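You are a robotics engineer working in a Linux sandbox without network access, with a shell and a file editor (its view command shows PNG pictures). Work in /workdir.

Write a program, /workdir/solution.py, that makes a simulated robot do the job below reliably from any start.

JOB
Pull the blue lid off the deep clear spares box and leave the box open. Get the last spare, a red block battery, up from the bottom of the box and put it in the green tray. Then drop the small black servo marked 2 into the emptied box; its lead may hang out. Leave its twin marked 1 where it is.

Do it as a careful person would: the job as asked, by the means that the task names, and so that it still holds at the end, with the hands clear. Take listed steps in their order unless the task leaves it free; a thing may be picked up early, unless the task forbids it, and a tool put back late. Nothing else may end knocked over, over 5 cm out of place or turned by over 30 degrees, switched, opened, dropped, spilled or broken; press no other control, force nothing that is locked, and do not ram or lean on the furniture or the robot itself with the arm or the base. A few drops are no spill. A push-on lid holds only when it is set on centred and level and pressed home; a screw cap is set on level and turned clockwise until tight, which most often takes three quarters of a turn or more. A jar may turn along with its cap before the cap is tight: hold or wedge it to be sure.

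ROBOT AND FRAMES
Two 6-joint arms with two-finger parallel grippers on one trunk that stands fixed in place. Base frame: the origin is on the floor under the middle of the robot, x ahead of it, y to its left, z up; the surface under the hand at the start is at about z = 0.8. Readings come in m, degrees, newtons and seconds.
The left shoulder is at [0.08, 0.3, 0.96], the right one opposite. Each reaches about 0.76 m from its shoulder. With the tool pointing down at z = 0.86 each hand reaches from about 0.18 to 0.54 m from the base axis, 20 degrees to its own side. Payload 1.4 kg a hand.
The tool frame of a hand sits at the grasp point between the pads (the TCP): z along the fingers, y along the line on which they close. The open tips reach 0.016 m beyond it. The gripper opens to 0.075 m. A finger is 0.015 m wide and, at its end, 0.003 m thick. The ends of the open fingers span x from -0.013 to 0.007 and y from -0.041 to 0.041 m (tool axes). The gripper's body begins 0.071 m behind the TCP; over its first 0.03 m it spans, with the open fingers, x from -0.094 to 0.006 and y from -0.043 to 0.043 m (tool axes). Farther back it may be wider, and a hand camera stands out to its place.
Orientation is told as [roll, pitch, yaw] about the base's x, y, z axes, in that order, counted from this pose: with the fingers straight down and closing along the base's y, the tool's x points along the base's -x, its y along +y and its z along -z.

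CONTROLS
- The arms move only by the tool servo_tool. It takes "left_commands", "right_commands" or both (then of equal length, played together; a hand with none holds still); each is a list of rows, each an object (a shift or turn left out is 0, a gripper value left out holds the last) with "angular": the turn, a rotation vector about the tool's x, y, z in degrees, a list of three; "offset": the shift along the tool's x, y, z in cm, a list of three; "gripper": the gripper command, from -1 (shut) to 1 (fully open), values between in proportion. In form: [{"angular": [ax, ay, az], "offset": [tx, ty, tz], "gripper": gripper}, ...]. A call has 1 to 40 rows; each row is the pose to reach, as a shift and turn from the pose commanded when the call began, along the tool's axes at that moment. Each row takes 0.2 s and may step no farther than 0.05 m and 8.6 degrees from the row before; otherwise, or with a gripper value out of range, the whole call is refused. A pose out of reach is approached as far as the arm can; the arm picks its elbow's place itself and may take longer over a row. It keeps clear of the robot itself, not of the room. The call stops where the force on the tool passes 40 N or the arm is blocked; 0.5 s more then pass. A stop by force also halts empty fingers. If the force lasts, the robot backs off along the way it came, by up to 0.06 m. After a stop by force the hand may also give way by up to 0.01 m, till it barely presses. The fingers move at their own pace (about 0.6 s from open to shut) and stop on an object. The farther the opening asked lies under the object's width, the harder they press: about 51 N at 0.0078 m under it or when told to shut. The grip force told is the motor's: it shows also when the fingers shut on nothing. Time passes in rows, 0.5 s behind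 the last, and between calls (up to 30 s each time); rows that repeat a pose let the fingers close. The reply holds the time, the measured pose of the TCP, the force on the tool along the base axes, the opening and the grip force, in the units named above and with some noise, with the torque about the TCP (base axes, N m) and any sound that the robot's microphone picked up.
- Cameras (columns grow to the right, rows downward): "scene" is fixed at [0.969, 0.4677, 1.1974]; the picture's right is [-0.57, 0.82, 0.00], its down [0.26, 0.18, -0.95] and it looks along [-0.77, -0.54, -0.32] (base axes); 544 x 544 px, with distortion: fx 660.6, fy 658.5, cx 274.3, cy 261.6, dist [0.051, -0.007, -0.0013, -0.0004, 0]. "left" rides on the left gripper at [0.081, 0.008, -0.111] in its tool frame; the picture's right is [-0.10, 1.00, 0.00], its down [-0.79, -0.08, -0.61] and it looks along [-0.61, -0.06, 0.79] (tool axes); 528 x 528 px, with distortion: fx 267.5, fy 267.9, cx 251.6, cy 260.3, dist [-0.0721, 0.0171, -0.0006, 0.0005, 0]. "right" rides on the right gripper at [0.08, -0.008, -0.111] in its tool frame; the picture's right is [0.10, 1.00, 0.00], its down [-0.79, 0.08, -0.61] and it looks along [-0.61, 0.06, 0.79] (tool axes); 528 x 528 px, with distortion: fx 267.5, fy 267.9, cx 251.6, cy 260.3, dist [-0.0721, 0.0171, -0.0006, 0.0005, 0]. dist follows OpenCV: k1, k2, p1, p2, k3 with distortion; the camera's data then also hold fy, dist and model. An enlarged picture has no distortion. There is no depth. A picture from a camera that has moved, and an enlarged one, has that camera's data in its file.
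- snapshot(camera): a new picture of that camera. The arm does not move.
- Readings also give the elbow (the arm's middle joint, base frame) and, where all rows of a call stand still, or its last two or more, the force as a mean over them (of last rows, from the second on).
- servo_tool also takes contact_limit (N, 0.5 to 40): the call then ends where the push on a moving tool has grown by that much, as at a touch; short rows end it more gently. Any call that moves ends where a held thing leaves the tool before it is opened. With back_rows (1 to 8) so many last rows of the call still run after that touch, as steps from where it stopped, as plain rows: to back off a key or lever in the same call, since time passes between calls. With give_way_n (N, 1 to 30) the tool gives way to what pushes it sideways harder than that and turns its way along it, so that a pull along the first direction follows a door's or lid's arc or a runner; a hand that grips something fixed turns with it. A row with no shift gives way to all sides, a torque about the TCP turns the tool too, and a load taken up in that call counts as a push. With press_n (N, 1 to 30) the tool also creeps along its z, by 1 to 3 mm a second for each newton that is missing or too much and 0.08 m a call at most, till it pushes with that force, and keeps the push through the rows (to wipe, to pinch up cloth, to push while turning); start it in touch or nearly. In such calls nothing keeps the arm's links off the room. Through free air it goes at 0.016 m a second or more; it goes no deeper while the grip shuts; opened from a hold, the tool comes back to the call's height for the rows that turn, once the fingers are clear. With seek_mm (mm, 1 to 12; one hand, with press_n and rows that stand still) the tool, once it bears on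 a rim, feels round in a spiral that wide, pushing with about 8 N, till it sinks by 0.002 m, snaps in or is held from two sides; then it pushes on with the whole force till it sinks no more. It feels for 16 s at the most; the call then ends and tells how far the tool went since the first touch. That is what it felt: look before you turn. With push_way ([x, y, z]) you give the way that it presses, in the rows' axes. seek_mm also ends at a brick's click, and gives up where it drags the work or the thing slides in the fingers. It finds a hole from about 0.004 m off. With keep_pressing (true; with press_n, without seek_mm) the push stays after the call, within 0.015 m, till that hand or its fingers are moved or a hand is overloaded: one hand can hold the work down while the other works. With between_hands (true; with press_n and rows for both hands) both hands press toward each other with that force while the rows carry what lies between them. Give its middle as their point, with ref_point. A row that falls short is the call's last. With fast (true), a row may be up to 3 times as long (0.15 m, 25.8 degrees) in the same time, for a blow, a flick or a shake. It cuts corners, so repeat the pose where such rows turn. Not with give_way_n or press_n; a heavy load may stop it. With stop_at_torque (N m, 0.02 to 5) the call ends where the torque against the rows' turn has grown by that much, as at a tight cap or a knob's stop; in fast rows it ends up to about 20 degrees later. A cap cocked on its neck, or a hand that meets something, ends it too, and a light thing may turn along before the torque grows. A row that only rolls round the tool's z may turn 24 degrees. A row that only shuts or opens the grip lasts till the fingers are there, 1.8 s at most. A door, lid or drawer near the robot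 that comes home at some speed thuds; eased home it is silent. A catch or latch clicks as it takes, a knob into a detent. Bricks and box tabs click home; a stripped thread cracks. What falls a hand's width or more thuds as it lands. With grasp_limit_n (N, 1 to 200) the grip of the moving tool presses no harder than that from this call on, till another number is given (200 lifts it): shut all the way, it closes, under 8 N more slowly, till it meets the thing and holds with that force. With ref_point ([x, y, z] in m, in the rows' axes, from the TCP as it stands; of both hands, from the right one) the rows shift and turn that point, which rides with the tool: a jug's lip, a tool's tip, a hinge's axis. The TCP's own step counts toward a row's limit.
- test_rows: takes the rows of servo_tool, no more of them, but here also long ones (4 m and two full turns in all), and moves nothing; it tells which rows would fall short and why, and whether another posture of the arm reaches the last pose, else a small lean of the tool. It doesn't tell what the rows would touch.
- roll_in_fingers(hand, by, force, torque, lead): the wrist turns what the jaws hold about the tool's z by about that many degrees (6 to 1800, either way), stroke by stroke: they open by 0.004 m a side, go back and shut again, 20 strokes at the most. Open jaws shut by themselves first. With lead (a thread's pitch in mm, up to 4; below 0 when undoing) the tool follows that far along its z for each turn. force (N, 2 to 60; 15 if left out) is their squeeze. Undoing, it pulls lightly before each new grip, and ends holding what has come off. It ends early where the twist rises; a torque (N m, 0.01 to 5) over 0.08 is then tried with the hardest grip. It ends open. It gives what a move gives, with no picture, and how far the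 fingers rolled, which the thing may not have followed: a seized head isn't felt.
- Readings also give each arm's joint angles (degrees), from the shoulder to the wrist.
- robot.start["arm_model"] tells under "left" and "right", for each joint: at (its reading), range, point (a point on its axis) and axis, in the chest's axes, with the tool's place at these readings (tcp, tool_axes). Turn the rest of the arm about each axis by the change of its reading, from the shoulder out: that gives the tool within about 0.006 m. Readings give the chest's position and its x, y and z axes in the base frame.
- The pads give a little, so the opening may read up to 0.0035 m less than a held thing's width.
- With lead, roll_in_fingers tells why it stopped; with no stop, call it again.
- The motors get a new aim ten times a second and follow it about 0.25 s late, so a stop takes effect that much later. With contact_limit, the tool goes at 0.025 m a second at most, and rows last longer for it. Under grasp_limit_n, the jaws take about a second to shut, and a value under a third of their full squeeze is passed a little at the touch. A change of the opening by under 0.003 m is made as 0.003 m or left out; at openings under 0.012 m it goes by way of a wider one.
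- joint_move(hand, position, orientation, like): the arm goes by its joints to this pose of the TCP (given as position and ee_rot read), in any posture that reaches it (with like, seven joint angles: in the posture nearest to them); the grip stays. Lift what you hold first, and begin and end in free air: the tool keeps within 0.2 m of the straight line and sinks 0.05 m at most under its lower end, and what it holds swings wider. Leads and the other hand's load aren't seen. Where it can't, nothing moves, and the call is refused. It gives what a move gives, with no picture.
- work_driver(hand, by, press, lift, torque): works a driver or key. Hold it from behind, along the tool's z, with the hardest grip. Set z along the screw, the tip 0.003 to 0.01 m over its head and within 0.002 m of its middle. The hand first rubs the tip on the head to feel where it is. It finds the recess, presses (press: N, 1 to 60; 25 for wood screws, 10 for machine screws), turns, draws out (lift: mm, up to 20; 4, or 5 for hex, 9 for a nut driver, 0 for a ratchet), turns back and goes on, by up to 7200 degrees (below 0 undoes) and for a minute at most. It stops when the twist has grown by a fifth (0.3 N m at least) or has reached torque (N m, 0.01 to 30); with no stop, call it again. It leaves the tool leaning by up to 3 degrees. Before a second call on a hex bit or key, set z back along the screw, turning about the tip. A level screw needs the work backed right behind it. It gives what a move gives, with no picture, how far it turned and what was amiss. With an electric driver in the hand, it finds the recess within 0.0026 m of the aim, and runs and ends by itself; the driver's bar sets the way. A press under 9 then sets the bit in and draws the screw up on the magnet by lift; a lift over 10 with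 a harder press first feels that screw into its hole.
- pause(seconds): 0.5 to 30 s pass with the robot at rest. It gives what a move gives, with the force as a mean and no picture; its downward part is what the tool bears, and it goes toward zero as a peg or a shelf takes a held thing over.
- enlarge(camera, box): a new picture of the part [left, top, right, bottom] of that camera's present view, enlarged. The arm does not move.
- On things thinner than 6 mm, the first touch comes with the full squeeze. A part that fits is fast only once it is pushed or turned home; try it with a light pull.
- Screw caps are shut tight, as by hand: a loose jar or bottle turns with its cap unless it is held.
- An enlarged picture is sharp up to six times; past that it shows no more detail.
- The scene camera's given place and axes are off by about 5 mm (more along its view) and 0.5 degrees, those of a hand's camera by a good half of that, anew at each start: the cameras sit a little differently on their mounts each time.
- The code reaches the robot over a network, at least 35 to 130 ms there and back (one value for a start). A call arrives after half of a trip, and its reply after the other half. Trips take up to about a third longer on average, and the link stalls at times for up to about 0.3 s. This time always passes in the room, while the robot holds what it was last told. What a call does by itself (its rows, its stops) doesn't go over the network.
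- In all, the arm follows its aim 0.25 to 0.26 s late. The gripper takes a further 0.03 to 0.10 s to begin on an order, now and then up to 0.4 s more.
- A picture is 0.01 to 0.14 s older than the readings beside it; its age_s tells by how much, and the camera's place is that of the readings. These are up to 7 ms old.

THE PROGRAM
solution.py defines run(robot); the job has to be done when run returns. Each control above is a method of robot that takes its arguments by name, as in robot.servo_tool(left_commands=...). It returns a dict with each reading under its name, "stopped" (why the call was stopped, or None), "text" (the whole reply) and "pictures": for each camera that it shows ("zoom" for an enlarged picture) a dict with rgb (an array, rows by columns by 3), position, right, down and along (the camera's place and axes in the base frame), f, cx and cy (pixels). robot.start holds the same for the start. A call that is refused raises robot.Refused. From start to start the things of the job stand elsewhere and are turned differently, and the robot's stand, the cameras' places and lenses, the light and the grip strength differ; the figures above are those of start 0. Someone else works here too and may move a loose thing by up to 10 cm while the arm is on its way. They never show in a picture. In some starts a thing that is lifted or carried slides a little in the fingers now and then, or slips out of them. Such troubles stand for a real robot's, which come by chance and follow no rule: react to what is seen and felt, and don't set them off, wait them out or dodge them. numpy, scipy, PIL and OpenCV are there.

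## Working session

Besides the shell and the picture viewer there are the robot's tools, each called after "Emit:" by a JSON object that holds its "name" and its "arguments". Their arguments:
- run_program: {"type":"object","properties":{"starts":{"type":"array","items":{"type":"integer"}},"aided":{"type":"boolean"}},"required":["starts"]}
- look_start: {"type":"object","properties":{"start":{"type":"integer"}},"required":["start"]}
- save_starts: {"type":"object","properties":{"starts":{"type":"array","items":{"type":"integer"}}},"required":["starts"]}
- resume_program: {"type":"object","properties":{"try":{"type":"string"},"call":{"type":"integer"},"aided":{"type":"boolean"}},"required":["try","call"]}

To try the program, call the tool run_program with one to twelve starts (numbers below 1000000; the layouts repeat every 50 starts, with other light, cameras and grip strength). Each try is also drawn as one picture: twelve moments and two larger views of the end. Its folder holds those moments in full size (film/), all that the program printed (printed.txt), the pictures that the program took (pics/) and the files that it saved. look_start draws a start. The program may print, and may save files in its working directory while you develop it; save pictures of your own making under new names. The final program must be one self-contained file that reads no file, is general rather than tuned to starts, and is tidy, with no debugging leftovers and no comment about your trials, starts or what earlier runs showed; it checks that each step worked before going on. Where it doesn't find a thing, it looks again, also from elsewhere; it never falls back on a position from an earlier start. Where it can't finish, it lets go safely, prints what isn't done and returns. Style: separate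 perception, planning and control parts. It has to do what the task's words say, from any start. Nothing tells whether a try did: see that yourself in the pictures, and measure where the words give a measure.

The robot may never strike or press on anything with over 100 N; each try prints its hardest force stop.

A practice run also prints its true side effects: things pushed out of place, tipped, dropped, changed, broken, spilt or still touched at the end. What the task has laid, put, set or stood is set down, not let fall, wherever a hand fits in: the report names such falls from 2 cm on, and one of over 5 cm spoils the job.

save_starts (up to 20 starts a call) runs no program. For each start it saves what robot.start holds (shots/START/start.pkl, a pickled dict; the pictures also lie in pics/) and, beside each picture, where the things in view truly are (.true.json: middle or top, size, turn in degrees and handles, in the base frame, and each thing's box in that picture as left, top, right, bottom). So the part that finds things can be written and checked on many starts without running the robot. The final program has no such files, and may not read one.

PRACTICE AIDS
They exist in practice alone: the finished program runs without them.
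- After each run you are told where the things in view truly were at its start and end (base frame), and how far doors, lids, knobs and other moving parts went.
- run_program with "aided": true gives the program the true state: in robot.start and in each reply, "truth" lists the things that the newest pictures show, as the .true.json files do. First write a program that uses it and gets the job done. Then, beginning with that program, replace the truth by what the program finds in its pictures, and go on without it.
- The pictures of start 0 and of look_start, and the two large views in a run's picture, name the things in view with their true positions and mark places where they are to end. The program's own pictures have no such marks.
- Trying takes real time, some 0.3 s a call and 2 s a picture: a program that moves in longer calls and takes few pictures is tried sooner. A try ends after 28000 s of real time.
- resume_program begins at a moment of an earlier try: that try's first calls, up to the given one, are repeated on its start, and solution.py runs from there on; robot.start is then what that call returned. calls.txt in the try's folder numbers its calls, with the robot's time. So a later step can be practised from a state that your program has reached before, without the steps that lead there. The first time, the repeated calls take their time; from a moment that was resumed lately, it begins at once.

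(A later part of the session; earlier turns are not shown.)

```bash
cd /workdir && sed -n 1,420p src/2_perception.py
```

```text
# ======================================================================================
# Perception
# ======================================================================================

WOOD = np.array([163.0, 148.0, 125.0])  # the table's colour in a balanced picture
HAND_FOCUS = 267.0  # misfits are told in pixels of a hand camera
JOINT_SLACK = np.full(6, 0.25)  # what a joint's reading error changes from posture to posture
STEADY, MOVED, MISSED = "steady", "moved", "missed"


class Belief:
    """A joint Gaussian estimate of named groups of unknowns."""

    def __init__(self):
        self.mean, self.covariance, self.index = np.zeros(0), np.zeros((0, 0)), {}

    def __getitem__(self, name):
        return self.mean[self.index[name]]

    def spread(self, name):
        return np.sqrt(np.diag(self.covariance)[self.index[name]])

    def reset(self, name, mean, covariance):
        if name not in self.index:
            self.index[name] = len(self.mean) + np.arange(len(mean))
            self.mean = np.pad(self.mean, (0, len(mean)))
            self.covariance = np.pad(self.covariance, (0, len(mean)))
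        i = self.index[name]
        self.mean[i] = mean
        self.covariance[i, :] = self.covariance[:, i] = 0
        self.covariance[np.ix_(i, i)] = covariance

    def loosen(self, name, spread, keep=1.0):
        i = self.index[name]
        self.mean[i] *= keep
        self.covariance[i, :] *= keep
        self.covariance[:, i] *= keep
        self.covariance[i, i] += np.square(spread)

    def update(self, names, residuals):
        """Takes in residuals in pixels, a function of the named groups; outliers weigh little.

        Returns the residuals that remain and how many variances the estimate had to move.
        """
        i = np.concatenate([self.index[name] for name in names])
        cuts = np.cumsum([len(self.index[name]) for name in names])[:-1]
        prior = self.covariance[np.ix_(i, i)] + 1e-14 * np.eye(len(i))
        root, unit, shift = np.linalg.cholesky(prior), np.eye(len(i)), np.zeros(len(i))

        def misses(at):
            return residuals(*np.split(self.mean[i] + root @ at, cuts))

        for scale in (30, 8, 3, 1.2, 0.8, 0.8, 0.8):
            miss = misses(shift)
            slopes = np.array([misses(shift + 1e-3 * step) - miss for step in unit]).T / 1e-3
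            weight = min(1, 14 / len(miss)) * 5 / scale / (1 + (miss / scale) ** 2)
            information = slopes.T @ (slopes * weight[:, None]) + unit
            shift = shift - np.linalg.solve(information, slopes.T @ (weight * miss) + shift)
        miss, gain = misses(shift), self.covariance[:, i] @ np.linalg.inv(prior)
        self.mean = self.mean + gain @ root @ shift
        self.covariance += gain @ (root @ np.linalg.inv(information) @ root.T - prior) @ gain.T
        return miss, float(shift @ shift)


def sample(image, pixels):
    return ndimage.map_coordinates(image, [pixels[..., 1], pixels[..., 0]], order=1, mode="nearest")


def pinhole(pose, points):
    """Where points lie on the unit image plane of a camera."""
    seen = (np.asarray(points, float) - pose[0]) @ pose[1]
    return seen[..., :2] / np.maximum(seen[..., 2:], 0.005)


def outside_hull(corners, points):
    """Signed distance of flat points from the convex hull of some corners."""
    hull = corners[cv2.convexHull(corners.astype(np.float32), returnPoints=False).ravel()]
    sides = np.roll(hull, -1, axis=0) - hull
    normals = sides[:, ::-1] * [1, -1] / np.maximum(norm(sides), 1e-12)[:, None]
    return (points @ normals.T - np.sum(hull * normals, axis=1)).max(axis=1)


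class View:
    """A picture, its lens, and its camera's pose as a function of some unknowns."""

    def __init__(self, picture, gains, unknowns, place_camera):
        self.rgb = np.clip(picture["rgb"] * gains, 0, 255).astype(np.float32)
        self.size = np.array(self.rgb.shape[1::-1])
        self.focus = np.array([picture["f"], picture.get("fy", picture["f"])])
        self.centre = np.array([picture["cx"], picture["cy"]])
        self.bend = np.zeros(5) if picture.get("dist") is None else np.array(picture["dist"], float)
        self.unknowns, self.place_camera = unknowns, place_camera
        self.pose = None

    def aim(self, belief):
        self.pose = self.place_camera(*[belief[name] for name in self.unknowns])
        return self

    def project(self, points, pose=None):
        x, y = np.moveaxis(np.clip(pinhole(pose or self.pose, points), -2, 2), -1, 0)
        k1, k2, p1, p2, _ = self.bend
        r2 = x * x + y * y
        radial = 1 + k1 * r2 + k2 * r2 * r2
        bent = np.stack([x * radial + 2 * p1 * x * y + p2 * (r2 + 2 * x * x),
                         y * radial + p1 * (r2 + 2 * y * y) + 2 * p2 * x * y], axis=-1)
        return bent * self.focus + self.centre

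    def unbend(self, pixels):
        flat = ((np.asarray(pixels, float) - self.centre) / self.focus).reshape(-1, 1, 2)
        return cv2.undistortPointsIter(flat, np.eye(3), self.bend, None, None, (3, 20, 1e-9))[:, 0]

    def on_level(self, pixels, z):
        """Where the rays through some pixels meet a level plane."""
        rays = np.insert(self.unbend(pixels), 2, 1, axis=1) @ self.pose[1].T
        return self.pose[0] + rays * (z - self.pose[0][2]) / np.minimum(rays[:, 2:], -0.02)

    def holds(self, pixels, border=1):
        return np.all((pixels >= border) & (pixels <= self.size - 1 - border), axis=-1)

    def smooth(self, sigma=0.8):
        return cv2.GaussianBlur(self.rgb, (0, 0), sigma)

    def colours(self):
        """Hue in degrees, saturation from 0 to 1 and value from 0 to 255."""
        return np.moveaxis(cv2.cvtColor(self.smooth(), cv2.COLOR_RGB2HSV), -1, 0)


def told_pose(picture):
    axes = np.array([picture["right"], picture["down"], picture["along"]], float).T
    return np.array(picture["position"], float), Rotation.from_matrix(axes).as_matrix()


def white_balance(picture):
    """Gains that give the table its usual colour in this camera."""
    view = View(picture, 1.0, [], None)
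    table = np.array(combinations(np.arange(0.33, 0.62, 0.01), np.arange(-0.5, 0.5, 0.01), [TABLE])).T
    pixels = view.project(table, told_pose(picture))
    column, row = pixels[view.holds(pixels)].round().astype(int).T
    red, green, blue = colours = view.smooth(1.5)[row, column].T
    brown = (red > 1.08 * blue) & (red < 2.2 * blue) & (red > 0.95 * green) & (green > 50)
    return WOOD / np.median(colours[:, brown], axis=1) if brown.sum() > 100 else np.ones(3)


def camera_seat(picture, hand):
    """A hand camera's pose in tool axes, corrected by where it sees the open fingertips."""
    side = 1 if hand == "left" else -1
    along, right = np.array([-0.6091, -0.0596 * side, 0.7908]), np.array([-0.0975 * side, 0.9952, 0])
    axes = Rotation.from_matrix(np.c_[right, np.cross(along, right), along]).as_matrix()
    position = np.array([0.080, 0.0077 * side, -0.1118])
    view = View(picture, 1.0, [], None)
    brightness = cv2.GaussianBlur(np.log(view.rgb.max(axis=2) + 15), (0, 0), 0.7)
    slope = [cv2.Sobel(brightness, cv2.CV_32F, *order) / 8 for order in ((1, 0), (0, 1))]
    profile = np.array([[0.007, 0.0075, -0.014], [0.007, 0.0028, 0.013], [0.007, 0, 0.013],
                        [-0.0035, 0, 0.013], [-0.0345, 0, -0.014]]) + [0, FULL_OPENING / 2, 0]
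    fingers = {sign: profile * [1, sign, 1] for sign in (-1, 1)}
    tips = np.array([finger[2] for finger in fingers.values()])
    for span, step in ((20, 1.0), (2, 0.2), (0.6, 0.1)):
        shifts = np.array(combinations(*[np.arange(-span, span + step / 2, step)] * 2)).T
        seen = []
        for sign, finger in fingers.items():
            corners, score = view.project(finger, (position, axes)), 0
            for a, b in zip(corners[:-1], corners[1:]):
                count = int(np.ceil(norm(b - a)))
                pixels = a + (b - a) * (np.arange(count)[:, None] + 0.5) / count + shifts[:, None]
                outward = sign * (b - a)[::-1] * [-1, 1] / count
                rise = sum(sample(part, pixels) * share for part, share in zip(slope, outward))
                score = score + np.tanh(rise / 0.3).sum(axis=1)
            seen.append(corners[2] + shifts[np.argmax(score)])
        position = least_squares(lambda at: (view.project(tips, (at, axes)) - seen).ravel(),
                                 position, x_scale=0.001).x
    return position, axes


def patches(mask, least):
    """The connected parts of a mask with at least so many pixels, the largest first."""
    _, labels, stats, _ = cv2.connectedComponentsWithStats(mask.astype(np.uint8))
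    order = 1 + np.argsort(-stats[1:, cv2.CC_STAT_AREA])
    return [labels == i for i in order if stats[i, cv2.CC_STAT_AREA] >= least]


def steepest_fall(strength, pixels, outward):
    """Where an image falls off within one outward step either way of each pixel, and by how much."""
    steps = np.linspace(-1, 1, 17)
    profile = sample(strength, pixels[:, None] + steps[:, None] * outward[:, None])
    fall = np.maximum(-np.diff(profile), 0) ** 3
    shift = fall @ (steps[1:] + steps[:-1]) / 2 / np.maximum(fall.sum(axis=1), 1e-12)
    return pixels + shift[:, None] * outward, profile[:, :8].max(axis=1) - profile[:, -1]


def outward_normals(line):
    """Unit normals of a closed flat line, away from its inside."""
    along = np.roll(line, -1, axis=0) - np.roll(line, 1, axis=0)
    normals = along[:, ::-1] * [1, -1] / np.maximum(norm(along), 1e-12)[:, None]
    return normals * np.sign(np.sum(normals * (line - line.mean(axis=0))))


def edge_near(view, body, line, reach, strength):
    """Like steepest_fall, for a level line in a body's frame and a reach in metres."""
    pixels = view.project(body.to_base(line))
    outside = line + reach * np.insert(outward_normals(line[:, :2]), 2, 0, axis=1)
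    return steepest_fall(strength, pixels, view.project(body.to_base(outside)) - pixels)


@dataclass
class Outline:
    pixels: np.ndarray
    yaw: float = None  # which way the thing points, where its looks tell that
    faint: bool = False  # good enough to bear out a known place, but not to give a new one


def wooden(hue, sat, value):
    return (hue > 24) & (hue < 52) & (sat > 0.11) & (sat < 0.45) & (value > 55)


def teal(hue, sat, value):
    return (hue > 160) & (hue < 204) & (sat > 0.17) & (value > 35)


def despeckled(mask):
    return cv2.morphologyEx(np.uint8(mask), cv2.MORPH_OPEN, np.ones((3, 3))) > 0


def filled(patch):
    """The convex hull of a patch."""
    patch = np.uint8(patch)
    return cv2.fillConvexPoly(patch, cv2.convexHull(cv2.findNonZero(patch)), 1) > 0


def disc(radius):
    return cv2.getStructuringElement(cv2.MORPH_ELLIPSE, (2 * int(radius) + 1,) * 2)


def hue_patches(view, low, high):
    """The largest patches of a hue, with the streaks of glare on them."""
    hue, sat, value = view.colours()
    mask = despeckled((hue > low) & (hue < high) & (sat > 0.28) & (value > 18))
    between = cv2.morphologyEx(np.uint8(mask), cv2.MORPH_CLOSE, disc(20)) > 0
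    return patches(mask | (between & (value > 130) & (sat <= 0.28) & ~wooden(hue, sat, value)), 1500)[:3]


def patch_outlines(view, found, channels):
    """Outlines of convex things that stand out in a mix of channels, but for where something may hide them."""
    _, sat, value = view.colours()
    strength, hidden = view.rgb @ np.float32(channels), np.float32((value < 80) & (sat < 0.24))
    outlines = []
    for patch in found:
        line = max(cv2.findContours(np.uint8(patch), cv2.RETR_EXTERNAL, cv2.CHAIN_APPROX_NONE)[0], key=len)[:, 0]
        line = ndimage.gaussian_filter1d(line.astype(float), 2.0, axis=0, mode="wrap")
        line, outward = line[::3], 4 * outward_normals(line)[::3]
        free = view.holds(line + outward) & (sample(hidden, line + outward) < 0.5) & (outside_hull(line, line) > -6)
        if free.sum() >= 15:
            outlines.append(Outline(steepest_fall(strength, line, outward)[0][free]))
    return outlines


def lid_outlines(view):
    return patch_outlines(view, hue_patches(view, 200, 240), (-1, 0, 1))


def tray_outlines(view):
    return patch_outlines(view, hue_patches(view, 100, 176), (-1, 1, 0))


def without_strands(patch):
    """The stout part of a patch with its holes filled, without any wires that touch it."""
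    depth = ndimage.distance_transform_edt(ndimage.binary_fill_holes(patch))
    core = patches(depth > 0.4 * depth.max(), 1)[0]
    return patch & (ndimage.distance_transform_edt(~core) < 0.6 * depth.max())


def battery_outlines(view):
    """Convex outlines round red patches, both alone and with the paler red that shows through the box."""
    red, green, blue = np.moveaxis(np.log(view.smooth(1.2) + 8), -1, 0)
    redness = red - green - 0.45 * (green - blue)
    reddish, hulls = despeckled(redness > 0.11), []
    for patch in patches(despeckled(redness > 0.3), 120)[:4]:
        if not any(hull[patch].any() for hull in hulls):
            patch = ndimage.binary_propagation(patch, mask=reddish)
            near = ndimage.distance_transform_edt(~patch) < 0.3 * np.sqrt(patch.sum())
            whole = filled(ndimage.binary_propagation(near & reddish, mask=reddish))
            alone = filled(without_strands(patch))
            hulls += [whole, alone] if alone.sum() < 0.95 * whole.sum() else [whole]
    return patch_outlines(view, hulls, (1, -1, 0))


def red_spots(view):
    return [view.on_level(outline.pixels, TABLE + 0.02).mean(axis=0) for outline in battery_outlines(view)]


BOX_RIM = ring(BOX.half, BOX.radius, BOX.height - 0.002)


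def box_outlines(view):
    """The rim of the clear box, inside which the table looks paler than around it."""
    red, green, blue = np.moveaxis(view.smooth(0.7) + 8, -1, 0)
    paleness = np.log(blue / red)
    plain = np.float32((paleness < 0.15) & (paleness > -0.7) & (green < 1.15 * red) & (green > 55))
    corner, cell = np.array([0.15, -0.55]), 0.002
    spots = np.insert(np.moveaxis(np.indices((300, 550)), 0, -1) * cell + corner, 2, TABLE + BOX_RIM[0, 2], axis=-1)
    pixels = view.project(spots)
    usable = ndimage.binary_erosion(view.holds(pixels) & (sample(plain, pixels) > 0.99), iterations=2)
    slope = np.stack(np.gradient(cv2.GaussianBlur(sample(paleness, pixels), (0, 0), 1.0)), axis=-1)
    slope = np.float32(slope / np.hypot(norm(slope), 0.012)[..., None] * usable[..., None])
    rim, reach, best = subdivided(ring(BOX.half, BOX.radius, BOX_RIM[0, 2], 2), 12), 48, (0.0, None)
    rim -= np.insert(outward_normals(rim[:, :2]), 2, 0, axis=1) * BOX.beside(rim)[:, None]
    for yaw in range(0, 180, 4):
        line = (rim @ turn("z", yaw).T)[:, :2]
        template = np.zeros((2 * reach + 1, 2 * reach + 1, 2), np.float32)
        np.add.at(template, tuple(np.round(line / cell + reach).astype(int).T), -outward_normals(line) / len(line))
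        scores = cv2.matchTemplate(slope, template, cv2.TM_CCORR)
        middle = (np.array(np.unravel_index(np.argmax(scores), scores.shape)) + reach) * cell + corner
        best = max(best, (scores.max(), [*middle, TABLE, yaw, 0, 0]), key=lambda entry: entry[0])
    note(f"box score {best[0]:.2f}")  # DEV
    if best[0] < 0.33:
        return []
    edge, fall = edge_near(view, Body(BOX, best[1]), rim, 0.005, paleness)
    sure = view.holds(edge, 4) & (fall > 0.04) & (sample(cv2.erode(plain, np.ones((7, 7))), edge) > 0.99)
    return [Outline(edge[sure], best[1][3], best[0] < 0.5)] if sure.sum() >= 15 else []


# A servo's label in the servo's frame; its first part is a white field with the number.
LABEL_HALF, LABEL_MIDDLE, NUMBER_FIELD = (0.0109, 0.0049), np.array([0.0003, 0.0015, SERVO.height]), 0.008
LABEL = ring(LABEL_HALF, 0.0, 0.0, 1) + LABEL_MIDDLE
NUMBER_STROKES = {  # in millimetres from the middle of the field
    1: [[(-2.0, 2.1), (0.25, 3.1), (0.25, -3.0)], [(-2.0, -3.1), (2.1, -3.1)]],
    2: [[(-1.9, 1.6), (-1.5, 2.6), (-0.1, 3.05), (1.3, 2.6), (1.7, 1.45), (1.2, 0.3), (-0.7, -1.3),
         (-2.0, -3.0), (2.2, -3.0)]],
}


def teal_patches(view):
    """The pixels of each patch that may be the teal part of a label."""
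    mask = cv2.morphologyEx(np.uint8(teal(*view.colours())), cv2.MORPH_CLOSE, np.ones((3, 3)))
    found = []
    for patch in patches(mask, 8)[:20]:
        pixels = np.argwhere(patch)[:, ::-1]
        middle, sides, _ = cv2.minAreaRect(np.float32(view.on_level(pixels, TABLE + SERVO.height)[:, :2]))
        if 0.003 < min(sides) and 0.007 < max(sides) < 0.03 and middle[0] < 0.9:
            found.append(pixels)
    return found


def parallelogram(pixels):
    """The middle and the two half sides of the smallest parallelogram round some pixels."""
    corners = cv2.convexHull(np.float32(pixels))[:, 0]
    normals = turn("z", np.arange(0, 180, 1.0))[:, :2, 0]
    low, high = (normals @ corners.T).min(axis=1) - 0.3, (normals @ corners.T).max(axis=1) + 0.3
    sine = np.abs(normals @ (normals[:, ::-1] * [1, -1]).T)
    pair = list(np.unravel_index(np.argmin(np.outer(high - low, high - low) / (sine + 1e-9)), sine.shape))
    frame = np.linalg.inv(normals[pair])
    return frame @ (high + low)[pair] / 2, (frame * (high - low)[pair] / 2).T


def read_number(image, to_pixels):
    """How well the white field of a label matches each number."""
    down, right = np.indices((57, 47)) - np.array([28, 23])[:, None, None]
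    field = np.stack([right, -down], axis=-1) * 0.0002 + [NUMBER_FIELD / 2 - LABEL_HALF[0], 0]
    field, scores = sample(image, to_pixels(field)), {}
    for number, strokes in NUMBER_STROKES.items():
        drawing = np.full((43, 33), 255, np.uint8)
        lines = [np.int32(np.round(np.array(stroke) * [5, -5] + [16, 21])) for stroke in strokes]
        cv2.polylines(drawing, lines, False, 0, 6)
        template = cv2.GaussianBlur(np.float32(drawing), (0, 0), 1.5)
        scores[number] = float(cv2.matchTemplate(field, template, cv2.TM_CCOEFF_NORMED).max())
    return scores


def label_maps(pixels):
    """The four ways in which a label can lie on a teal patch, as maps from label to picture."""
    middle, (first, second) = parallelogram(pixels)
    second = second * -np.sign(np.linalg.det([first, second]))
    teal_middle, teal_half = np.array([NUMBER_FIELD / 2, 0]), np.array(LABEL_HALF) - [NUMBER_FIELD / 2, 0]
    for sides in ([first, second], [second, -first], [-first, -second], [-second, first]):
        yield partial(lambda frame, points: middle + (points - teal_middle) / teal_half @ frame, np.array(sides))


def label_outlines(view, number):
    """The outline of the servo label that bears a number."""
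    red, green, blue = np.moveaxis(view.smooth(1.0), -1, 0)
    line, outlines = subdivided(LABEL - LABEL_MIDDLE, 14)[:, :2], []
    for pixels in teal_patches(view):
        scores, to_pixels = max([(read_number(green, to_pixels), to_pixels) for to_pixels in label_maps(pixels)],
                                key=lambda reading: max(reading[0].values()))
        note(f"label {pixels.mean(0).round()} {scores[1]:.2f} {scores[2]:.2f}")  # DEV
        if scores[number] < max(0.65, scores[3 - number] + 0.15):
            continue
        guess = to_pixels(line), to_pixels(line + 0.0012 * outward_normals(line)) - to_pixels(line)
        edge = np.where(line[:, :1] < NUMBER_FIELD - LABEL_HALF[0],
                        steepest_fall(blue, *guess)[0], steepest_fall(green + blue - 2 * red, *guess)[0])
        start, end = view.on_level(to_pixels(np.array([[0, 0], [0.01, 0]])), TABLE + SERVO.height)
        if view.holds(edge, 4).all():
            outlines.append(Outline(edge, bearing(end - start)))
    return outlines


def case_patches(view):
    """Black patches about as big as a servo's case, each with its spot on the table."""
    hue, sat, value = view.colours()
    dark = 0.55 * np.median(np.r_[value[wooden(hue, sat, value)], WOOD[0]])
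    case = ((value < dark) & (sat < 0.4)) | teal(hue, sat, value)
    metre = view.focus[0] / (1.15 * (view.pose[0][2] - TABLE))
    for operation, radius in ((cv2.MORPH_CLOSE, 0.0018), (cv2.MORPH_OPEN, 0.0035)):
        case = cv2.morphologyEx(np.uint8(case), operation, disc(radius * metre))
    found = []
    for patch in patches(case, 40):
        pixels = np.argwhere(patch)[:, ::-1]
        spots = view.on_level(pixels, TABLE + 0.01)
        sides = cv2.minAreaRect(np.float32(spots[:, :2]))[1]
        if 0.01 < min(sides) and 0.017 < max(sides) < 0.055 and view.holds(pixels).all():
            found.append((filled(patch), spots.mean(axis=0)))
    return found


def servo_spots(view):
    labels = [view.on_level(pixels, TABLE + SERVO.height).mean(axis=0) for pixels in teal_patches(view)]
    return labels + [spot for _, spot in case_patches(view)]
```

```bash
cd /workdir && sed -n 420,640p src/2_perception.py
```

```text
class Posture:
    """A way in which a thing may rest, with the points whose outline shows in pictures."""

    def __init__(self, shape, rise=0.0, rise_spread=0.0003, lean_spread=0.1, marks=None, roughness=1.0):
        self.shape, self.base, self.roughness = shape, TABLE + rise, roughness
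        self.marks = shape.hull() if marks is None else marks
        self.spread = np.array([0.05, 0.05, rise_spread, 40, lean_spread, lean_spread])
        self.askew = lean_spread > 1


LID_SHUT = Posture(LID, LID_SEAT)
LID_LYING = Posture(LID)
LID_ASKEW = Posture(LID, 0.035, 0.025, 20.0)
BOX_STANDING = Posture(BOX, marks=BOX_RIM, roughness=1.5)
BATTERY_RESTING = [Posture(shape, 0.003, 0.0015) for shape in BATTERY_SHAPES]
BATTERY_ASKEW = [Posture(shape, 0.01, 0.007, 12.0) for shape in BATTERY_SHAPES[1:]]
SERVO_LYING = Posture(SERVO, marks=LABEL)
SERVO_ASKEW = Posture(SERVO, 0.004, 0.008, 20.0, LABEL)
SERVO_TUMBLED = [Posture(shape, 0.001, 0.002, roughness=3.0) for shape in SERVO_CASES]


class World:
    """What is known of the things on the table and of the errors in the robot's readings."""

    OUTLINES = {"lid": lid_outlines, "tray": tray_outlines, "box": box_outlines, "battery": battery_outlines,
                "servo": partial(label_outlines, number=2), "twin": partial(label_outlines, number=1)}
    CLUES = {"battery": red_spots, "servo": servo_spots}
    POSTURES = {"lid": [LID_SHUT], "tray": [Posture(TRAY)], "box": [BOX_STANDING], "battery": BATTERY_RESTING,
                "servo": [SERVO_LYING, SERVO_ASKEW], "twin": [SERVO_LYING]}
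    POSTURES_ONCE_HANDLED = {"lid": [LID_LYING, LID_ASKEW], "battery": BATTERY_ASKEW}

    def __init__(self, start, kinematics):
        pictures = start["pictures"]
        self.kinematics = kinematics
        self.gains = {camera: white_balance(picture) for camera, picture in pictures.items()}
        self.seats = {hand: camera_seat(pictures[hand], hand) for hand in kinematics}
        self.known, self.handled, self.hints = {}, set(), {}
        self.looked_from, self.wide_views = {}, []
        self.belief = Belief()
        self.belief.reset("scene", np.zeros(6), np.diag(np.square([0.005] * 3 + [0.5] * 3)))
        sag = np.array([0, 3, -4, 4, 0, 0])
        for hand in kinematics:
            errors = np.diag(np.square([1, 1, 1.2, 1.2, 2, 4])) + np.outer(sag, sag)
            self.belief.reset(hand, np.zeros(6), errors)
            self.belief.reset(hand + " slack", np.zeros(6), np.diag(JOINT_SLACK ** 2))

    def offsets(self, hand):
        """What has to be added to an arm's joint readings."""
        return self.belief[hand] + self.belief[hand + " slack"]

    def body(self, name):
        body = Body(self.known[name].shape, self.belief[name])
        return body.upright() if self.known[name].askew and name != "lid" else body

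    def bodies(self, *left_out):
        return [self.body(name) for name in self.known if name not in left_out]

    def whereabouts(self, name):
        """Where a thing is believed to be or was last let go of, if anywhere."""
        return self.body(name).middle if name in self.known else self.hints.get(name)

    def lose(self, name, spot):
        """Gives up the place of a thing that has been handled; it is to be looked for below a spot."""
        self.known.pop(name, None)
        self.handled.add(name)
        self.hints[name] = np.array([*spot[:2], TABLE + 0.02])

    def expect(self, name, posture, place):
        """Believes a thing to be about where it has been left."""
        self.known[name] = posture
        spread = np.minimum(posture.spread, [0.008, 0.008, 1, 5, 90, 90])
        self.belief.reset(name, [*place[:2], posture.base, place[3], 0, 0], np.diag(spread ** 2))

    def touched(self, name):
        """Allows for a thing having been pushed; a small one may even have rolled over."""
        self.belief.loosen(name, [0.006, 0.006, 0, 4, 0, 0])
        if name in self.CLUES:
            self.lose(name, self.body(name).middle)

    def scene_view(self, picture):
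        position, axes = told_pose(picture)

        def place_camera(error):
            return position + error[:3], from_rotation_vector(error[3:]) @ axes

        return View(picture, self.gains["scene"], ["scene"], place_camera).aim(self.belief)

    def hand_view(self, picture, hand, joints):
        """The view of a picture taken at these joint readings."""
        way = norm(joints - self.looked_from.get(hand, joints))
        keep = np.exp(-way / 60) * (0.9 if way > 0.1 else 1)
        self.belief.loosen(hand + " slack", JOINT_SLACK * np.sqrt(1 - keep ** 2), keep)
        self.looked_from[hand] = joints

        def place_camera(offsets, slack):
            position, axes = self.kinematics[hand].forward(joints + offsets + slack)
            return position + axes @ self.seats[hand][0], axes @ self.seats[hand][1]

        return View(picture, self.gains[hand], [hand, hand + " slack"], place_camera).aim(self.belief)

    def close_ups(self, view, name):
        """The parts of a picture worth enlarging for a small thing, the likeliest first."""
        spots = self.CLUES[name](view.aim(self.belief))
        hint = self.whereabouts(name)
        if hint is not None:
            spots = [hint] + sorted(spots, key=lambda spot: norm(spot - hint))
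        taken = []
        for spot in spots:
            pixel = view.project(spot)
            if view.holds(pixel) and all(norm(spot - other) > 0.015 for other in taken) and len(taken) < 5:
                taken.append(spot)
                half = np.clip(0.05 * HAND_FOCUS / norm(spot - view.pose[0]), 44, 130)
                middle = np.clip(pixel, half, view.size - half)
                yield [*middle - half, *middle + half]

    def sight(self, view, name):
        """Looks for a thing in a view, and tells whether it is where it was believed to be."""
        postures = self.POSTURES[name] + (self.POSTURES_ONCE_HANDLED.get(name, []) if name in self.handled else [])
        outcome = self._match(view, name, self.OUTLINES[name](view.aim(self.belief)), postures)
        if outcome == MISSED and name == "servo" and self._servo_may_hide_its_label():
            outcome = self._match(view, name, self._stray_cases(view), SERVO_TUMBLED)
        return outcome

    def _servo_may_hide_its_label(self):
        return "servo" in self.handled and self.known.get("servo") in [None, *SERVO_TUMBLED]

    def _stray_cases(self, view):
        """Outlines of black cases near the spot where the servo was lost, where there was none before."""
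        clutter, vessels, strays = Clutter(self), [self.body("tray"), self.body("box")], []
        for patch, spot in case_patches(view):
            away = norm(spot - self.hints["servo"])
            free = clutter.beside(spot[None]) > 0.008 or any(vessel.beside(spot) < 0 for vessel in vessels)
            if away < (0.12 if free else 0.025):
                strays.append(patch)
        return patch_outlines(view, strays, (0, -1, 0))

    def _match(self, view, name, outlines, postures):
        if self.known.get(name) in postures:
            fits = [self._fit(view, name, self.known[name], copy.deepcopy(self.belief), outline, 0.2)
                    for outline in outlines]
            if self._adopt(name, fits):
                return STEADY
        fits = [self._fit(view, name, posture, belief, outline, 0.55)
                for outline in outlines for posture in postures
                for belief in self._guesses(view, name, posture, outline)]
        return MOVED if self._adopt(name, fits) else MISSED

    def _guesses(self, view, name, posture, outline):
        """Beliefs that put a thing roughly where an outline is; the clear box is easily imagined elsewhere."""
        spots = view.on_level(outline.pixels, posture.base + posture.marks[:, 2].mean())
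        middle, sides, yaw = cv2.minAreaRect(np.float32(spots[:, :2]))
        length, _, height = np.ptp(posture.marks, axis=0)
        if name == "box" and (outline.faint or norm(middle - self.belief[name][:2]) > 0.15):
            return
        if 0.5 * length < max(sides) < 1.5 * length + 2.5 * height:
            ways = yaw + np.arange(0, 180, 45) if outline.yaw is None else np.array([outline.yaw])
            if name in self.known and posture.marks is not LABEL:
                ways = self.body(name).yaw + wrap(ways - self.body(name).yaw, 180)
            for way in ways:
                belief = copy.deepcopy(self.belief)
                belief.reset(name, [*middle, posture.base, way, 0, 0], np.diag(posture.spread ** 2))
                yield belief

    @staticmethod
    def _fit(view, name, posture, belief, outline, least_share):
        """Fits a thing to an outline; gives a cost, which is infinite for a bad fit."""
        points, names = view.unbend(outline.pixels), view.unknowns + [name]
        scale = HAND_FOCUS / posture.roughness

        def silhouette(*values):
            return pinhole(view.place_camera(*values[:-1]), Body(posture.shape, values[-1]).to_base(posture.marks))

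        misses, surprise = belief.update(names, lambda *at: outside_hull(silhouette(*at), points) * scale)
        misfit = np.percentile(np.abs(misses), 60)
        middle = silhouette(*[belief[group] for group in names]).mean(axis=0)
        share = len(np.unique(bearing(points[np.abs(misses) < 1] - middle) // 22.5)) / 16
        good = misfit < 0.75 and surprise < 45 and share > least_share
        if good or least_share < 0.5: note(f"fit {name} {view.unknowns[0]} n={len(points)} misfit={misfit:.2f} surprise={surprise:.1f} share={share:.2f} h={posture.shape.height} {belief[name].round(4)}")  # DEV
        return (30 * misfit + surprise + 5 * posture.askew - 20 * share if good else np.inf), posture, belief

    def _adopt(self, name, fits):
        cost, posture, belief = min(fits, key=lambda fit: fit[0], default=(np.inf, None, None))
        if np.isfinite(cost):
            if name in self.known and norm(belief[name][:3] - self.belief[name][:3]) > 0.012: note(f"SHIFT {name} {self.belief[name].round(3)} -> {belief[name].round(3)}")  # DEV
            self.known[name], self.belief = posture, belief
        return np.isfinite(cost)


class Clutter:
    """A map of where low things may lie: where no view shows bare table, or several show the same small blot."""

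    CORNER, CELL, CELLS, HEIGHT = np.array([0.1, -0.65]), 0.004, (190, 325), 0.016

    def __init__(self, world):
        cells = np.moveaxis(np.indices(self.CELLS), 0, -1) * self.CELL + self.CORNER
        spots = np.insert(cells, 2, TABLE, axis=-1)
        bare, blots = np.zeros(self.CELLS, bool), np.zeros(self.CELLS, int)
        for view in world.wide_views:
            wood = np.float32(wooden(*view.aim(world.belief).colours()))
            pixels, rays = view.project(spots), spots - view.pose[0]
            steep = -rays[..., 2] > 0.35 * norm(rays)
            seen_bare = steep & view.holds(pixels) & (sample(wood, pixels) > 0.9)
            parts, _ = ndimage.label(~seen_bare, np.ones((3, 3)))
            bare |= seen_bare
            blots += ~seen_bare & (np.bincount(parts.ravel())[parts] < 40)
        things = ~bare | (blots > 1)
        self.bare = ~ndimage.binary_opening(things, np.ones((1, 2))) & ~ndimage.binary_opening(things, np.ones((2, 1)))
        self.room = (ndimage.distance_transform_edt(np.pad(self.bare, 1))[1:-1, 1:-1]
                     - ndimage.distance_transform_edt(~self.bare)) * self.CELL

    def beside(self, points):
        return sample(self.room.T, (points[..., :2] - self.CORNER) / self.CELL)

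    def distance(self, points):
        return np.maximum(self.beside(points), points[..., 2] - TABLE - self.HEIGHT)
```

```bash
cd /workdir && cat src/3_planning.py
```

```text
# ======================================================================================
# Planning
# ======================================================================================

PINCH_OPENING = 0.03
HOLD_TILT, HOLD_HEIGHT = -36, 0.0185  # the holding hand leans in under the end of the lid
HOLD_READY, HOLD_HOME = 0.1, 0.061  # its distance from the box's middle, before and in the hold
RELAY_COST = 20  # of a grasp after which the thing has to be set down and taken anew


class Setback(Exception):
    """A step has not gone as planned; it may be tried again after a new look."""


@dataclass
class Grasp:
    """How a hand takes a thing."""

    hand: str
    pose: tuple  # in the thing's own frame
    opening: float  # on the way in and out
    widths: tuple  # the least and the most that the shut fingers should read


@dataclass
class Load:
    """A thing in a hand."""

    name: str
    body: Body  # as it was before it was taken
    grasp: Grasp

    def skin(self):
        """Its edges in tool axes."""
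        return (self.body.shape.skin() - self.grasp.pose[0]) @ self.grasp.pose[1]

    def held_at(self, pose):
        axes = pose[1] @ self.grasp.pose[1].T
        return Body(self.body.shape, [*pose[0] - axes @ self.grasp.pose[0],
                                      *Rotation.from_matrix(axes).as_euler("ZYX", degrees=True)])


def pick(poses, index):
    return poses[0][index], poses[1][index]


def cheapest(costs, what):
    if not np.isfinite(costs).any():
        raise Setback(f"found no way to {what}")
    return int(np.argmin(costs))


def shortfall(room, least, ample):
    """A cost that rises from 0 at ample room to 1 at the least, and is infinite below that."""
    return np.where(room < least, np.inf, np.clip((ample - room) / (ample - least), 0, None) ** 2)


def clearance(points, obstacles):
    """The least distance of each set of points from any of the obstacles."""
    return np.min([obstacle.distance(points).min(axis=-1) for obstacle in obstacles + [ROBOT_BAR]], axis=0)


def room_within(vessel, points):
    """How far each set of points keeps inside the walls of a vessel or above its rim."""
    own = vessel.to_own(points)
    return np.maximum(-vessel.shape.beside(own) - vessel.shape.wall, own[..., 2] - vessel.shape.height).min(axis=-1)


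def headroom(points):
    return points[..., 2].min(axis=-1) - TABLE


def lifted_over(poses, points, level):
    """The poses, each raised as far as it takes to keep some tool points above a level."""
    sunk = np.maximum(level - carried(poses, points)[..., 2].min(axis=-1), 0)
    return shifted(poses, sunk[..., None] * UP)


def descent(poses, points):
    """What some tool points pass through on their way straight down to the poses."""
    return np.concatenate([carried(poses, points) + z * UP for z in (0, 0.012, 0.025, 0.04)], axis=-2)


class Planner:
    """Chooses poses and ways from what the world holds."""

    def __init__(self, world):
        self.world, self.kinematics, self.pinched = world, world.kinematics, []

    def strain(self, hand, poses):
        """The cost of coming near the joint limits, in truth or by the readings."""
        arm, belief = self.kinematics[hand], self.world.belief
        joints, (low, high) = arm.solve(poses), arm.limits.T.copy()
        low[2] = arm.straight_elbow + 6
        room = np.min([np.minimum(at - low, high - at) for at in (joints, joints - belief[hand])], axis=0)
        return shortfall(room - np.minimum(1.5 * belief.spread(hand), 8) * [1, 1, 0, 1, 1, 1], 3, 30).sum(axis=-1)

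    def reach_cost(self, hand, spots, tilt=25):
        """The strain of working at some spots, with the fingers leaning away from the shoulder."""
        return self.strain(hand, (spots + 0.02 * UP, attitude(bearing(spots - self.kinematics[hand].base), tilt)))

    def parking(self, hand):
        side = self.kinematics[hand].side
        return np.array([0.33, 0.42 * side, TABLE + 0.17]), attitude(20 * side, 10)

    def route(self, hand, start, goal, shell):
        """Joint angles from one posture to another, raised at the shoulder to clear everything."""
        arm, obstacles = self.kinematics[hand], self.world.bodies()
        steps = int(np.ceil(max(np.abs(goal - start).max() / 3, 8)))
        share = np.linspace(0, 1, steps + 1)
        direct = start + share[:, None] * (goal - start)
        arch = np.sin(np.pi * share)[:, None] ** 0.5 * [0, 1, 0, 0, 0, 0]
        for lift in range(0, 42, 2):
            points = carried(arm.forward(direct - lift * arch), shell)
            room = np.minimum(clearance(points, obstacles), headroom(points) - Clutter.HEIGHT)
            wanted = np.minimum(room[0] + 0.1 * share, room[-1] + 0.1 * (1 - share)) - 0.002
            if np.all(room >= np.minimum(wanted, 0.025)):
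                return (direct - lift * arch)[1:]
        raise Setback(f"found no free way for the {hand} arm")

    def viewpoint(self, hand, target, distance, swing=0, slant=25):
        """A pose that shows a target clear of the fingers.

        If it can, the camera looks at that slant from straight down, and swung by so much
        from the arm's own direction.
        """
        toward = bearing(target - self.kinematics[hand].base)
        turned, tilt, reach = combinations(np.arange(-60, 61, 10), np.arange(-15, 51, 5), (1, 1.2, 1.5, 1.9))
        axes = attitude(toward + turned, tilt)
        sight = turn("y", -13) @ UP * (distance * reach)[:, None]
        poses = target - rotate(axes, sight + self.world.seats[hand][0]), axes
        points = carried(poses, hand_points(hand, FULL_OPENING))
        room = np.minimum(clearance(points, self.world.bodies()), headroom(points) - 0.02)
        costs = (self.strain(hand, poses) + shortfall(room, 0.03, 0.05) + 3 * (reach - 1)
                 + ((turned - swing) / 40) ** 2 + ((tilt + 13 - slant) / 25) ** 2)
        return pick(poses, cheapest(costs, f"look with the {hand} hand"))

    @staticmethod
    def hold(lid, end, distance, height=HOLD_HEIGHT):
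        """The pose of the hand that takes the box by one end, low down where it is narrow."""
        position = lid.to_base([end * distance, 0, 0]) * [1, 1, 0] + (TABLE + height) * UP
        return position, attitude(bearing(end * lid.axes[:, 0]), HOLD_TILT)

    @staticmethod
    def release(hold):
        """The way out of the hold: swinging upright about their tips, the fingers ease the box out."""
        outward = -hold[1][:, 2] * [1, 1, 0]
        swing, back, up = [np.interp(np.arange(1, 23), (0, 12, 22), values)
                           for values in ((0, 24, 24), (0, 0.008, 0.05), (0, 0, 0.004))]
        tips = carried(hold, FINGERTIP[None]) + back[:, None] * outward / norm(outward) + up[:, None] * UP
        axes = hold[1] @ turn("y", -swing)
        return tips - axes @ FINGERTIP, axes

    @staticmethod
    def pinch(hand, spot, heading, tilt):
        """The grasp whose fingers stand on the lid, astride its rim at a spot."""
        axes = attitude(heading, tilt)
        depth = -(finger_points(0) @ axes.T)[:, 2].min()
        return Grasp(hand, (np.array([*spot, LID_RECESS + depth]), axes), PINCH_OPENING, (0.007, 0.016))

    def pinch_cost(self, grasp, obstacles):
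        pose = self.world.body("lid").pose_to_base(grasp.pose)
        points = carried(pose, hand_points(grasp.hand, grasp.opening))
        room = min(clearance(points, obstacles), headroom(points))
        return self.strain(grasp.hand, pose) + self.strain(grasp.hand, shifted(pose, 0.03 * UP)) + shortfall(room, 0.002, 0.02)

    def lid_pull(self):
        """Which hand holds which end of the shut box, and how the other one pinches the lid."""
        lid, others = self.world.body("lid"), self.world.bodies("lid", "box", "battery")
        options, costs = [], []
        for (holder, puller), end, side, tilt in product((HANDS, HANDS[::-1]), (-1, 1), (-1, 1), (44, 48, 52, 56)):
            hold, ready = self.hold(lid, end, HOLD_HOME), self.hold(lid, end, HOLD_READY)
            room = clearance(carried(ready, hand_points(holder, FULL_OPENING)), others)
            crossed = end * lid.axes[1, 0] * self.kinematics[holder].side < -0.3
            pinch = self.pinch(puller, (end * 0.005, side * LID_RIM[1]), 90 - 90 * end, tilt)
            options.append((holder, end, pinch))
            costs.append(self.strain(holder, hold) + self.strain(holder, ready) + self.pinch_cost(pinch, others)
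                         + shortfall(room, 0.003, 0.02) + ((tilt - 48) / 12) ** 2 + (np.inf if crossed else 0))
        return options[cheapest(costs, "hold the box and pinch its lid")]

    def loose_lid_pinch(self):
        """The pinch that lifts a lid which rests loose; by preference at a part of the rim not tried before."""
        obstacles, grasps, costs = self.world.bodies("lid"), [], []
        sides = [((x, y), 0) for x in (-0.035, 0, 0.035) for y in (-LID_RIM[1], LID_RIM[1])]
        ends = [((x, 0), 90) for x in (-LID_RIM[0], LID_RIM[0])]
        for hand, (spot, along), way, tilt in product(HANDS, sides + ends, (0, 180), range(-12, 61, 12)):
            repeats = sum(norm(spot - tried) < 0.04 for tried in self.pinched)
            grasps.append(self.pinch(hand, spot, along + way, tilt))
            costs.append(self.pinch_cost(grasps[-1], obstacles) + ((tilt - 40) / 40) ** 2
                         + 8 * abs(spot[0]) + 0.8 * repeats)
        note(f"loose pinch costs {np.sort(costs)[:4]} {grasps[np.argmin(costs)].hand} {grasps[np.argmin(costs)].pose[0]}")  # DEV
        grasp = grasps[cheapest(costs, "pinch the loose lid")]
        self.pinched.append(grasp.pose[0][:2])
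        return grasp

    def table_rest(self, load, other_hand, dislike):
        """The pose that sets a load on bare table, on this side of the other hand; spots cost their dislike."""
        body, hand, pose = load.body, load.grasp.hand, load.grasp.pose
        clutter, obstacles = Clutter(self.world), self.world.bodies(load.name)
        x, y, swing = combinations(np.arange(0.25, 0.62, 0.02), np.arange(-0.54, 0.55, 0.02), np.arange(-180, 180, 30))
        keep = ((clutter.beside(np.c_[x, y]) > max(body.shape.half[1], 0.03))
                & (self.kinematics[hand].side * (y - other_hand[1]) > 0.25))
        if not keep.any():
            raise Setback(f"found no bare table for the {load.name}")
        spots, axes = np.c_[x, y, 0 * x + TABLE][keep], turn("z", body.yaw + swing[keep])
        poses = spots + axes @ pose[0], axes @ pose[1]
        edge = carried((spots, axes), body.shape.skin())
        hand_room = clearance(carried(poses, hand_points(hand, load.grasp.opening)), obstacles + [clutter])
        costs = (self.strain(hand, poses) + shortfall(clutter.beside(edge).min(axis=1), 0.004, 0.03)
                 + 2 * shortfall(clearance(edge, obstacles), 0.015, 0.07) + shortfall(hand_room, 0.005, 0.03)
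                 + dislike(spots) + (swing[keep] / 120) ** 2)
        note(f"table rest {spots[np.argmin(costs)]}")  # DEV
        return pick(poses, cheapest(costs, f"set the {load.name} down"))

    def lid_rest(self, load, other_hand):
        """Where the lid will not hinder the work with the servo."""
        servo = self.world.whereabouts("servo")
        on_the_way = (servo + self.world.body("box").position) / 2
        return self.table_rest(load, other_hand, lambda spots: 1.5 * norm(spots - load.body.position) + sum(
            3 * shortfall(norm(spots - spot), 0.1, 0.25) for spot in (servo, on_the_way)))

    def relay_rest(self, load, other_hand):
        """Where the other hand can take a load over."""
        return self.table_rest(load, other_hand, partial(self.reach_cost, OTHER[load.grasp.hand]))

    def tray_rests(self, grasp):
        """Poses that stand a grasped thing in the middle of the tray, and their costs."""
        hand, pose, axes = grasp.hand, grasp.pose, turn("z", np.arange(0, 360, 10))
        poses = self.world.body("tray").to_base([0, 0, TRAY.floor]) + axes @ pose[0], axes @ pose[1]
        points = carried(poses, hand_points(hand, grasp.opening))
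        room = np.minimum(clearance(points, self.world.bodies("battery")) + 0.002,
                          headroom(carried(poses, camera_points(hand))) - Clutter.HEIGHT)
        return poses, self.strain(hand, poses) + self.strain(hand, shifted(poses, 0.04 * UP)) + shortfall(room, 0, 0.012)

    def tray_rest(self, load):
        poses, costs = self.tray_rests(load.grasp)
        return pick(poses, cheapest(costs, "reach into the tray"))

    def battery_grasp(self):
        """The grasp that gets the battery from where it is and, if it can, also suits the tray.

        Close to a wall, the fingers may stand off centre and lean away from it.
        """
        battery, box, obstacles = self.world.body("battery"), self.world.body("box"), self.world.bodies("battery")
        half, height = battery.shape.half, battery.shape.height
        along, aside, depth, tilt, lean = combinations((-0.4, 0, 0.4), (-1, 0, 1), (0.012, 0.018),
                                                       np.arange(0, 56, 5), (-14, 0, 14))
        grasps, costs = [], []
        for hand, quarter, margin in product(HANDS, range(4), (0.02, 0.01)):
            width, heading = 2 * half[1 - quarter % 2], turn("z", battery.yaw + 90 * quarter)
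            axes = heading @ turn("x", lean) @ attitude(0, tilt)
            pads = battery.to_base(np.c_[along * half[0], 0 * along, height - depth]) \
                + np.outer(aside * (margin / 2 - 0.003), heading[:, 1])
            poses = lifted_over((pads - axes @ PAD, axes), finger_points(width + margin), battery.position[2] + 0.003)
            cost = (self.strain(hand, poses) + self.strain(hand, shifted(poses, 0.07 * UP)) + 4 * along ** 2
                    + 0.8 * aside ** 2 + (lean / 12) ** 2 + (tilt / 70) ** 2 + (width / 0.04) ** 4
                    + 100 * (0.02 - margin) + 40 * (0.018 - depth))
            poses, cost = pick(poses, np.isfinite(cost)), cost[np.isfinite(cost)]
            room = clearance(descent(poses, hand_points(hand, width + margin)), obstacles)
            if box.beside(battery.middle) < 0:
                room = np.minimum(room, room_within(box, descent(poses, finger_points(width + margin))))
            cost += 4 * shortfall(room, -0.007, 0.008)
            for best in np.argsort(cost)[:6]:
                grasps.append(Grasp(hand, battery.pose_to_own(pick(poses, best)), width + margin,
                                    (width - 0.007, width + 0.005)))
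                costs.append(cost[best] + min(self.tray_rests(grasps[-1])[1].min(), RELAY_COST))
        if costs: note(f"battery costs {np.sort(costs)[:3]} {grasps[np.argmin(costs)].pose[0]} z {grasps[np.argmin(costs)].pose[1][:, 2]}")  # DEV
        return grasps[cheapest(costs, "take the battery")]

    def servo_grasp(self):
        """The grasp across the servo's case; it is narrow where the fingers can keep beside the shaft."""
        servo, obstacles, clutter = self.world.body("servo"), self.world.bodies("servo"), Clutter(self.world)
        labelled, level = servo.shape is SERVO, servo.position[2] + max(0.001, servo.shape.height - 0.014)
        grasps, costs = [], []
        for hand, narrow in product(HANDS, (True, False) if labelled else (False,)):
            opening, spot = (0.038, servo.to_base([-0.004, 0, 0])) if narrow else (0.048, servo.position)
            swing, tilt, roll = combinations(np.arange(-40, 41, 4), np.arange(0, 63, 2), np.arange(-90, 91, 4))
            axes = attitude(bearing(servo.position - self.kinematics[hand].base) + swing, tilt, roll)
            skew = wrap(bearing(axes[:, :, 1]) - servo.yaw - 90, 180 if labelled else 90)
            slope = np.degrees(np.arcsin(axes[:, 2, 1]))
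            keep = (np.abs(skew) < 20) & (np.abs(slope) < 20)
            if narrow:
                keep &= axes[:, :, 1] @ servo.axes[:, 1] > 0
            if not keep.any():
                continue
            axes, skew, slope, tilt, tips = axes[keep], skew[keep], slope[keep], tilt[keep], finger_points(opening)
            poses = lifted_over((spot - axes @ FINGERTIP, axes), tips, level)
            rest = carried(poses, hand_points(hand, opening)[len(tips):])
            cost = (self.strain(hand, poses) + 0.5 * self.strain(hand, shifted(poses, 0.03 * UP))
                    + shortfall(clearance(carried(poses, tips), obstacles), -0.004, 0.008)
                    + shortfall(np.minimum(clearance(rest, obstacles + [clutter]), headroom(rest)), -0.003, 0.015)
                    + (skew / 15) ** 2 + (slope / 15) ** 2 + (tilt / 60) ** 2 + 100 * opening)
            best = np.argmin(cost)
            grasps.append(Grasp(hand, servo.pose_to_own(pick(poses, best)), opening, (0.008, 0.035)))
            to_box = self.reach_cost(hand, self.world.body("box").position, 50)
            costs.append(cost[best] + RELAY_COST * np.isinf(to_box))
            note(f"servo grasp {hand} {opening} cost {cost[best]:.2f} tilt {tilt[best]} skew {skew[best]:.0f} slope {slope[best]:.0f} q {self.kinematics[hand].solve(pick(poses, best)).round(0)}")  # DEV
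        return grasps[cheapest(costs, "take the servo")]

    def box_drop(self, load):
        """The pose that holds a load just over the floor of the box."""
        box, hand, skin = self.world.body("box"), load.grasp.hand, load.skin()
        along, across, fall, heading, tilt = combinations(
            np.arange(-0.03, 0.031, 0.015), (-0.008, 0, 0.008), (0.006, 0.016), np.arange(-90, 91, 15), np.arange(0, 56, 5))
        axes, shell = attitude(heading, tilt), np.vstack([hand_points(hand, load.grasp.opening), skin])
        spots = box.to_base(np.c_[along, across, 0 * along])
        poses = lifted_over((spots - axes @ skin.mean(axis=0), axes), shell, TABLE + BOX.floor + fall)
        walls = Body(replace(BOX, floor=-1.0), box.place)
        room = np.minimum(clearance(descent(poses, shell), self.world.bodies("box") + [walls]),
                          room_within(box, descent(poses, np.vstack([finger_points(load.grasp.opening), skin]))))
        costs = (self.strain(hand, poses) + self.strain(hand, shifted(poses, 0.05 * UP))
                 + 3 * shortfall(room, -0.002, 0.012) + (along / 0.05) ** 2 + 30 * fall)
        best = cheapest(costs, "reach into the box")
        note(f"box drop cost {costs[best]:.2f} along {along[best]:.3f} {across[best]:.3f} fall {fall[best]} heading {heading[best]} tilt {tilt[best]} room {room[best]:.4f}")  # DEV
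        return pick(poses, best)
```

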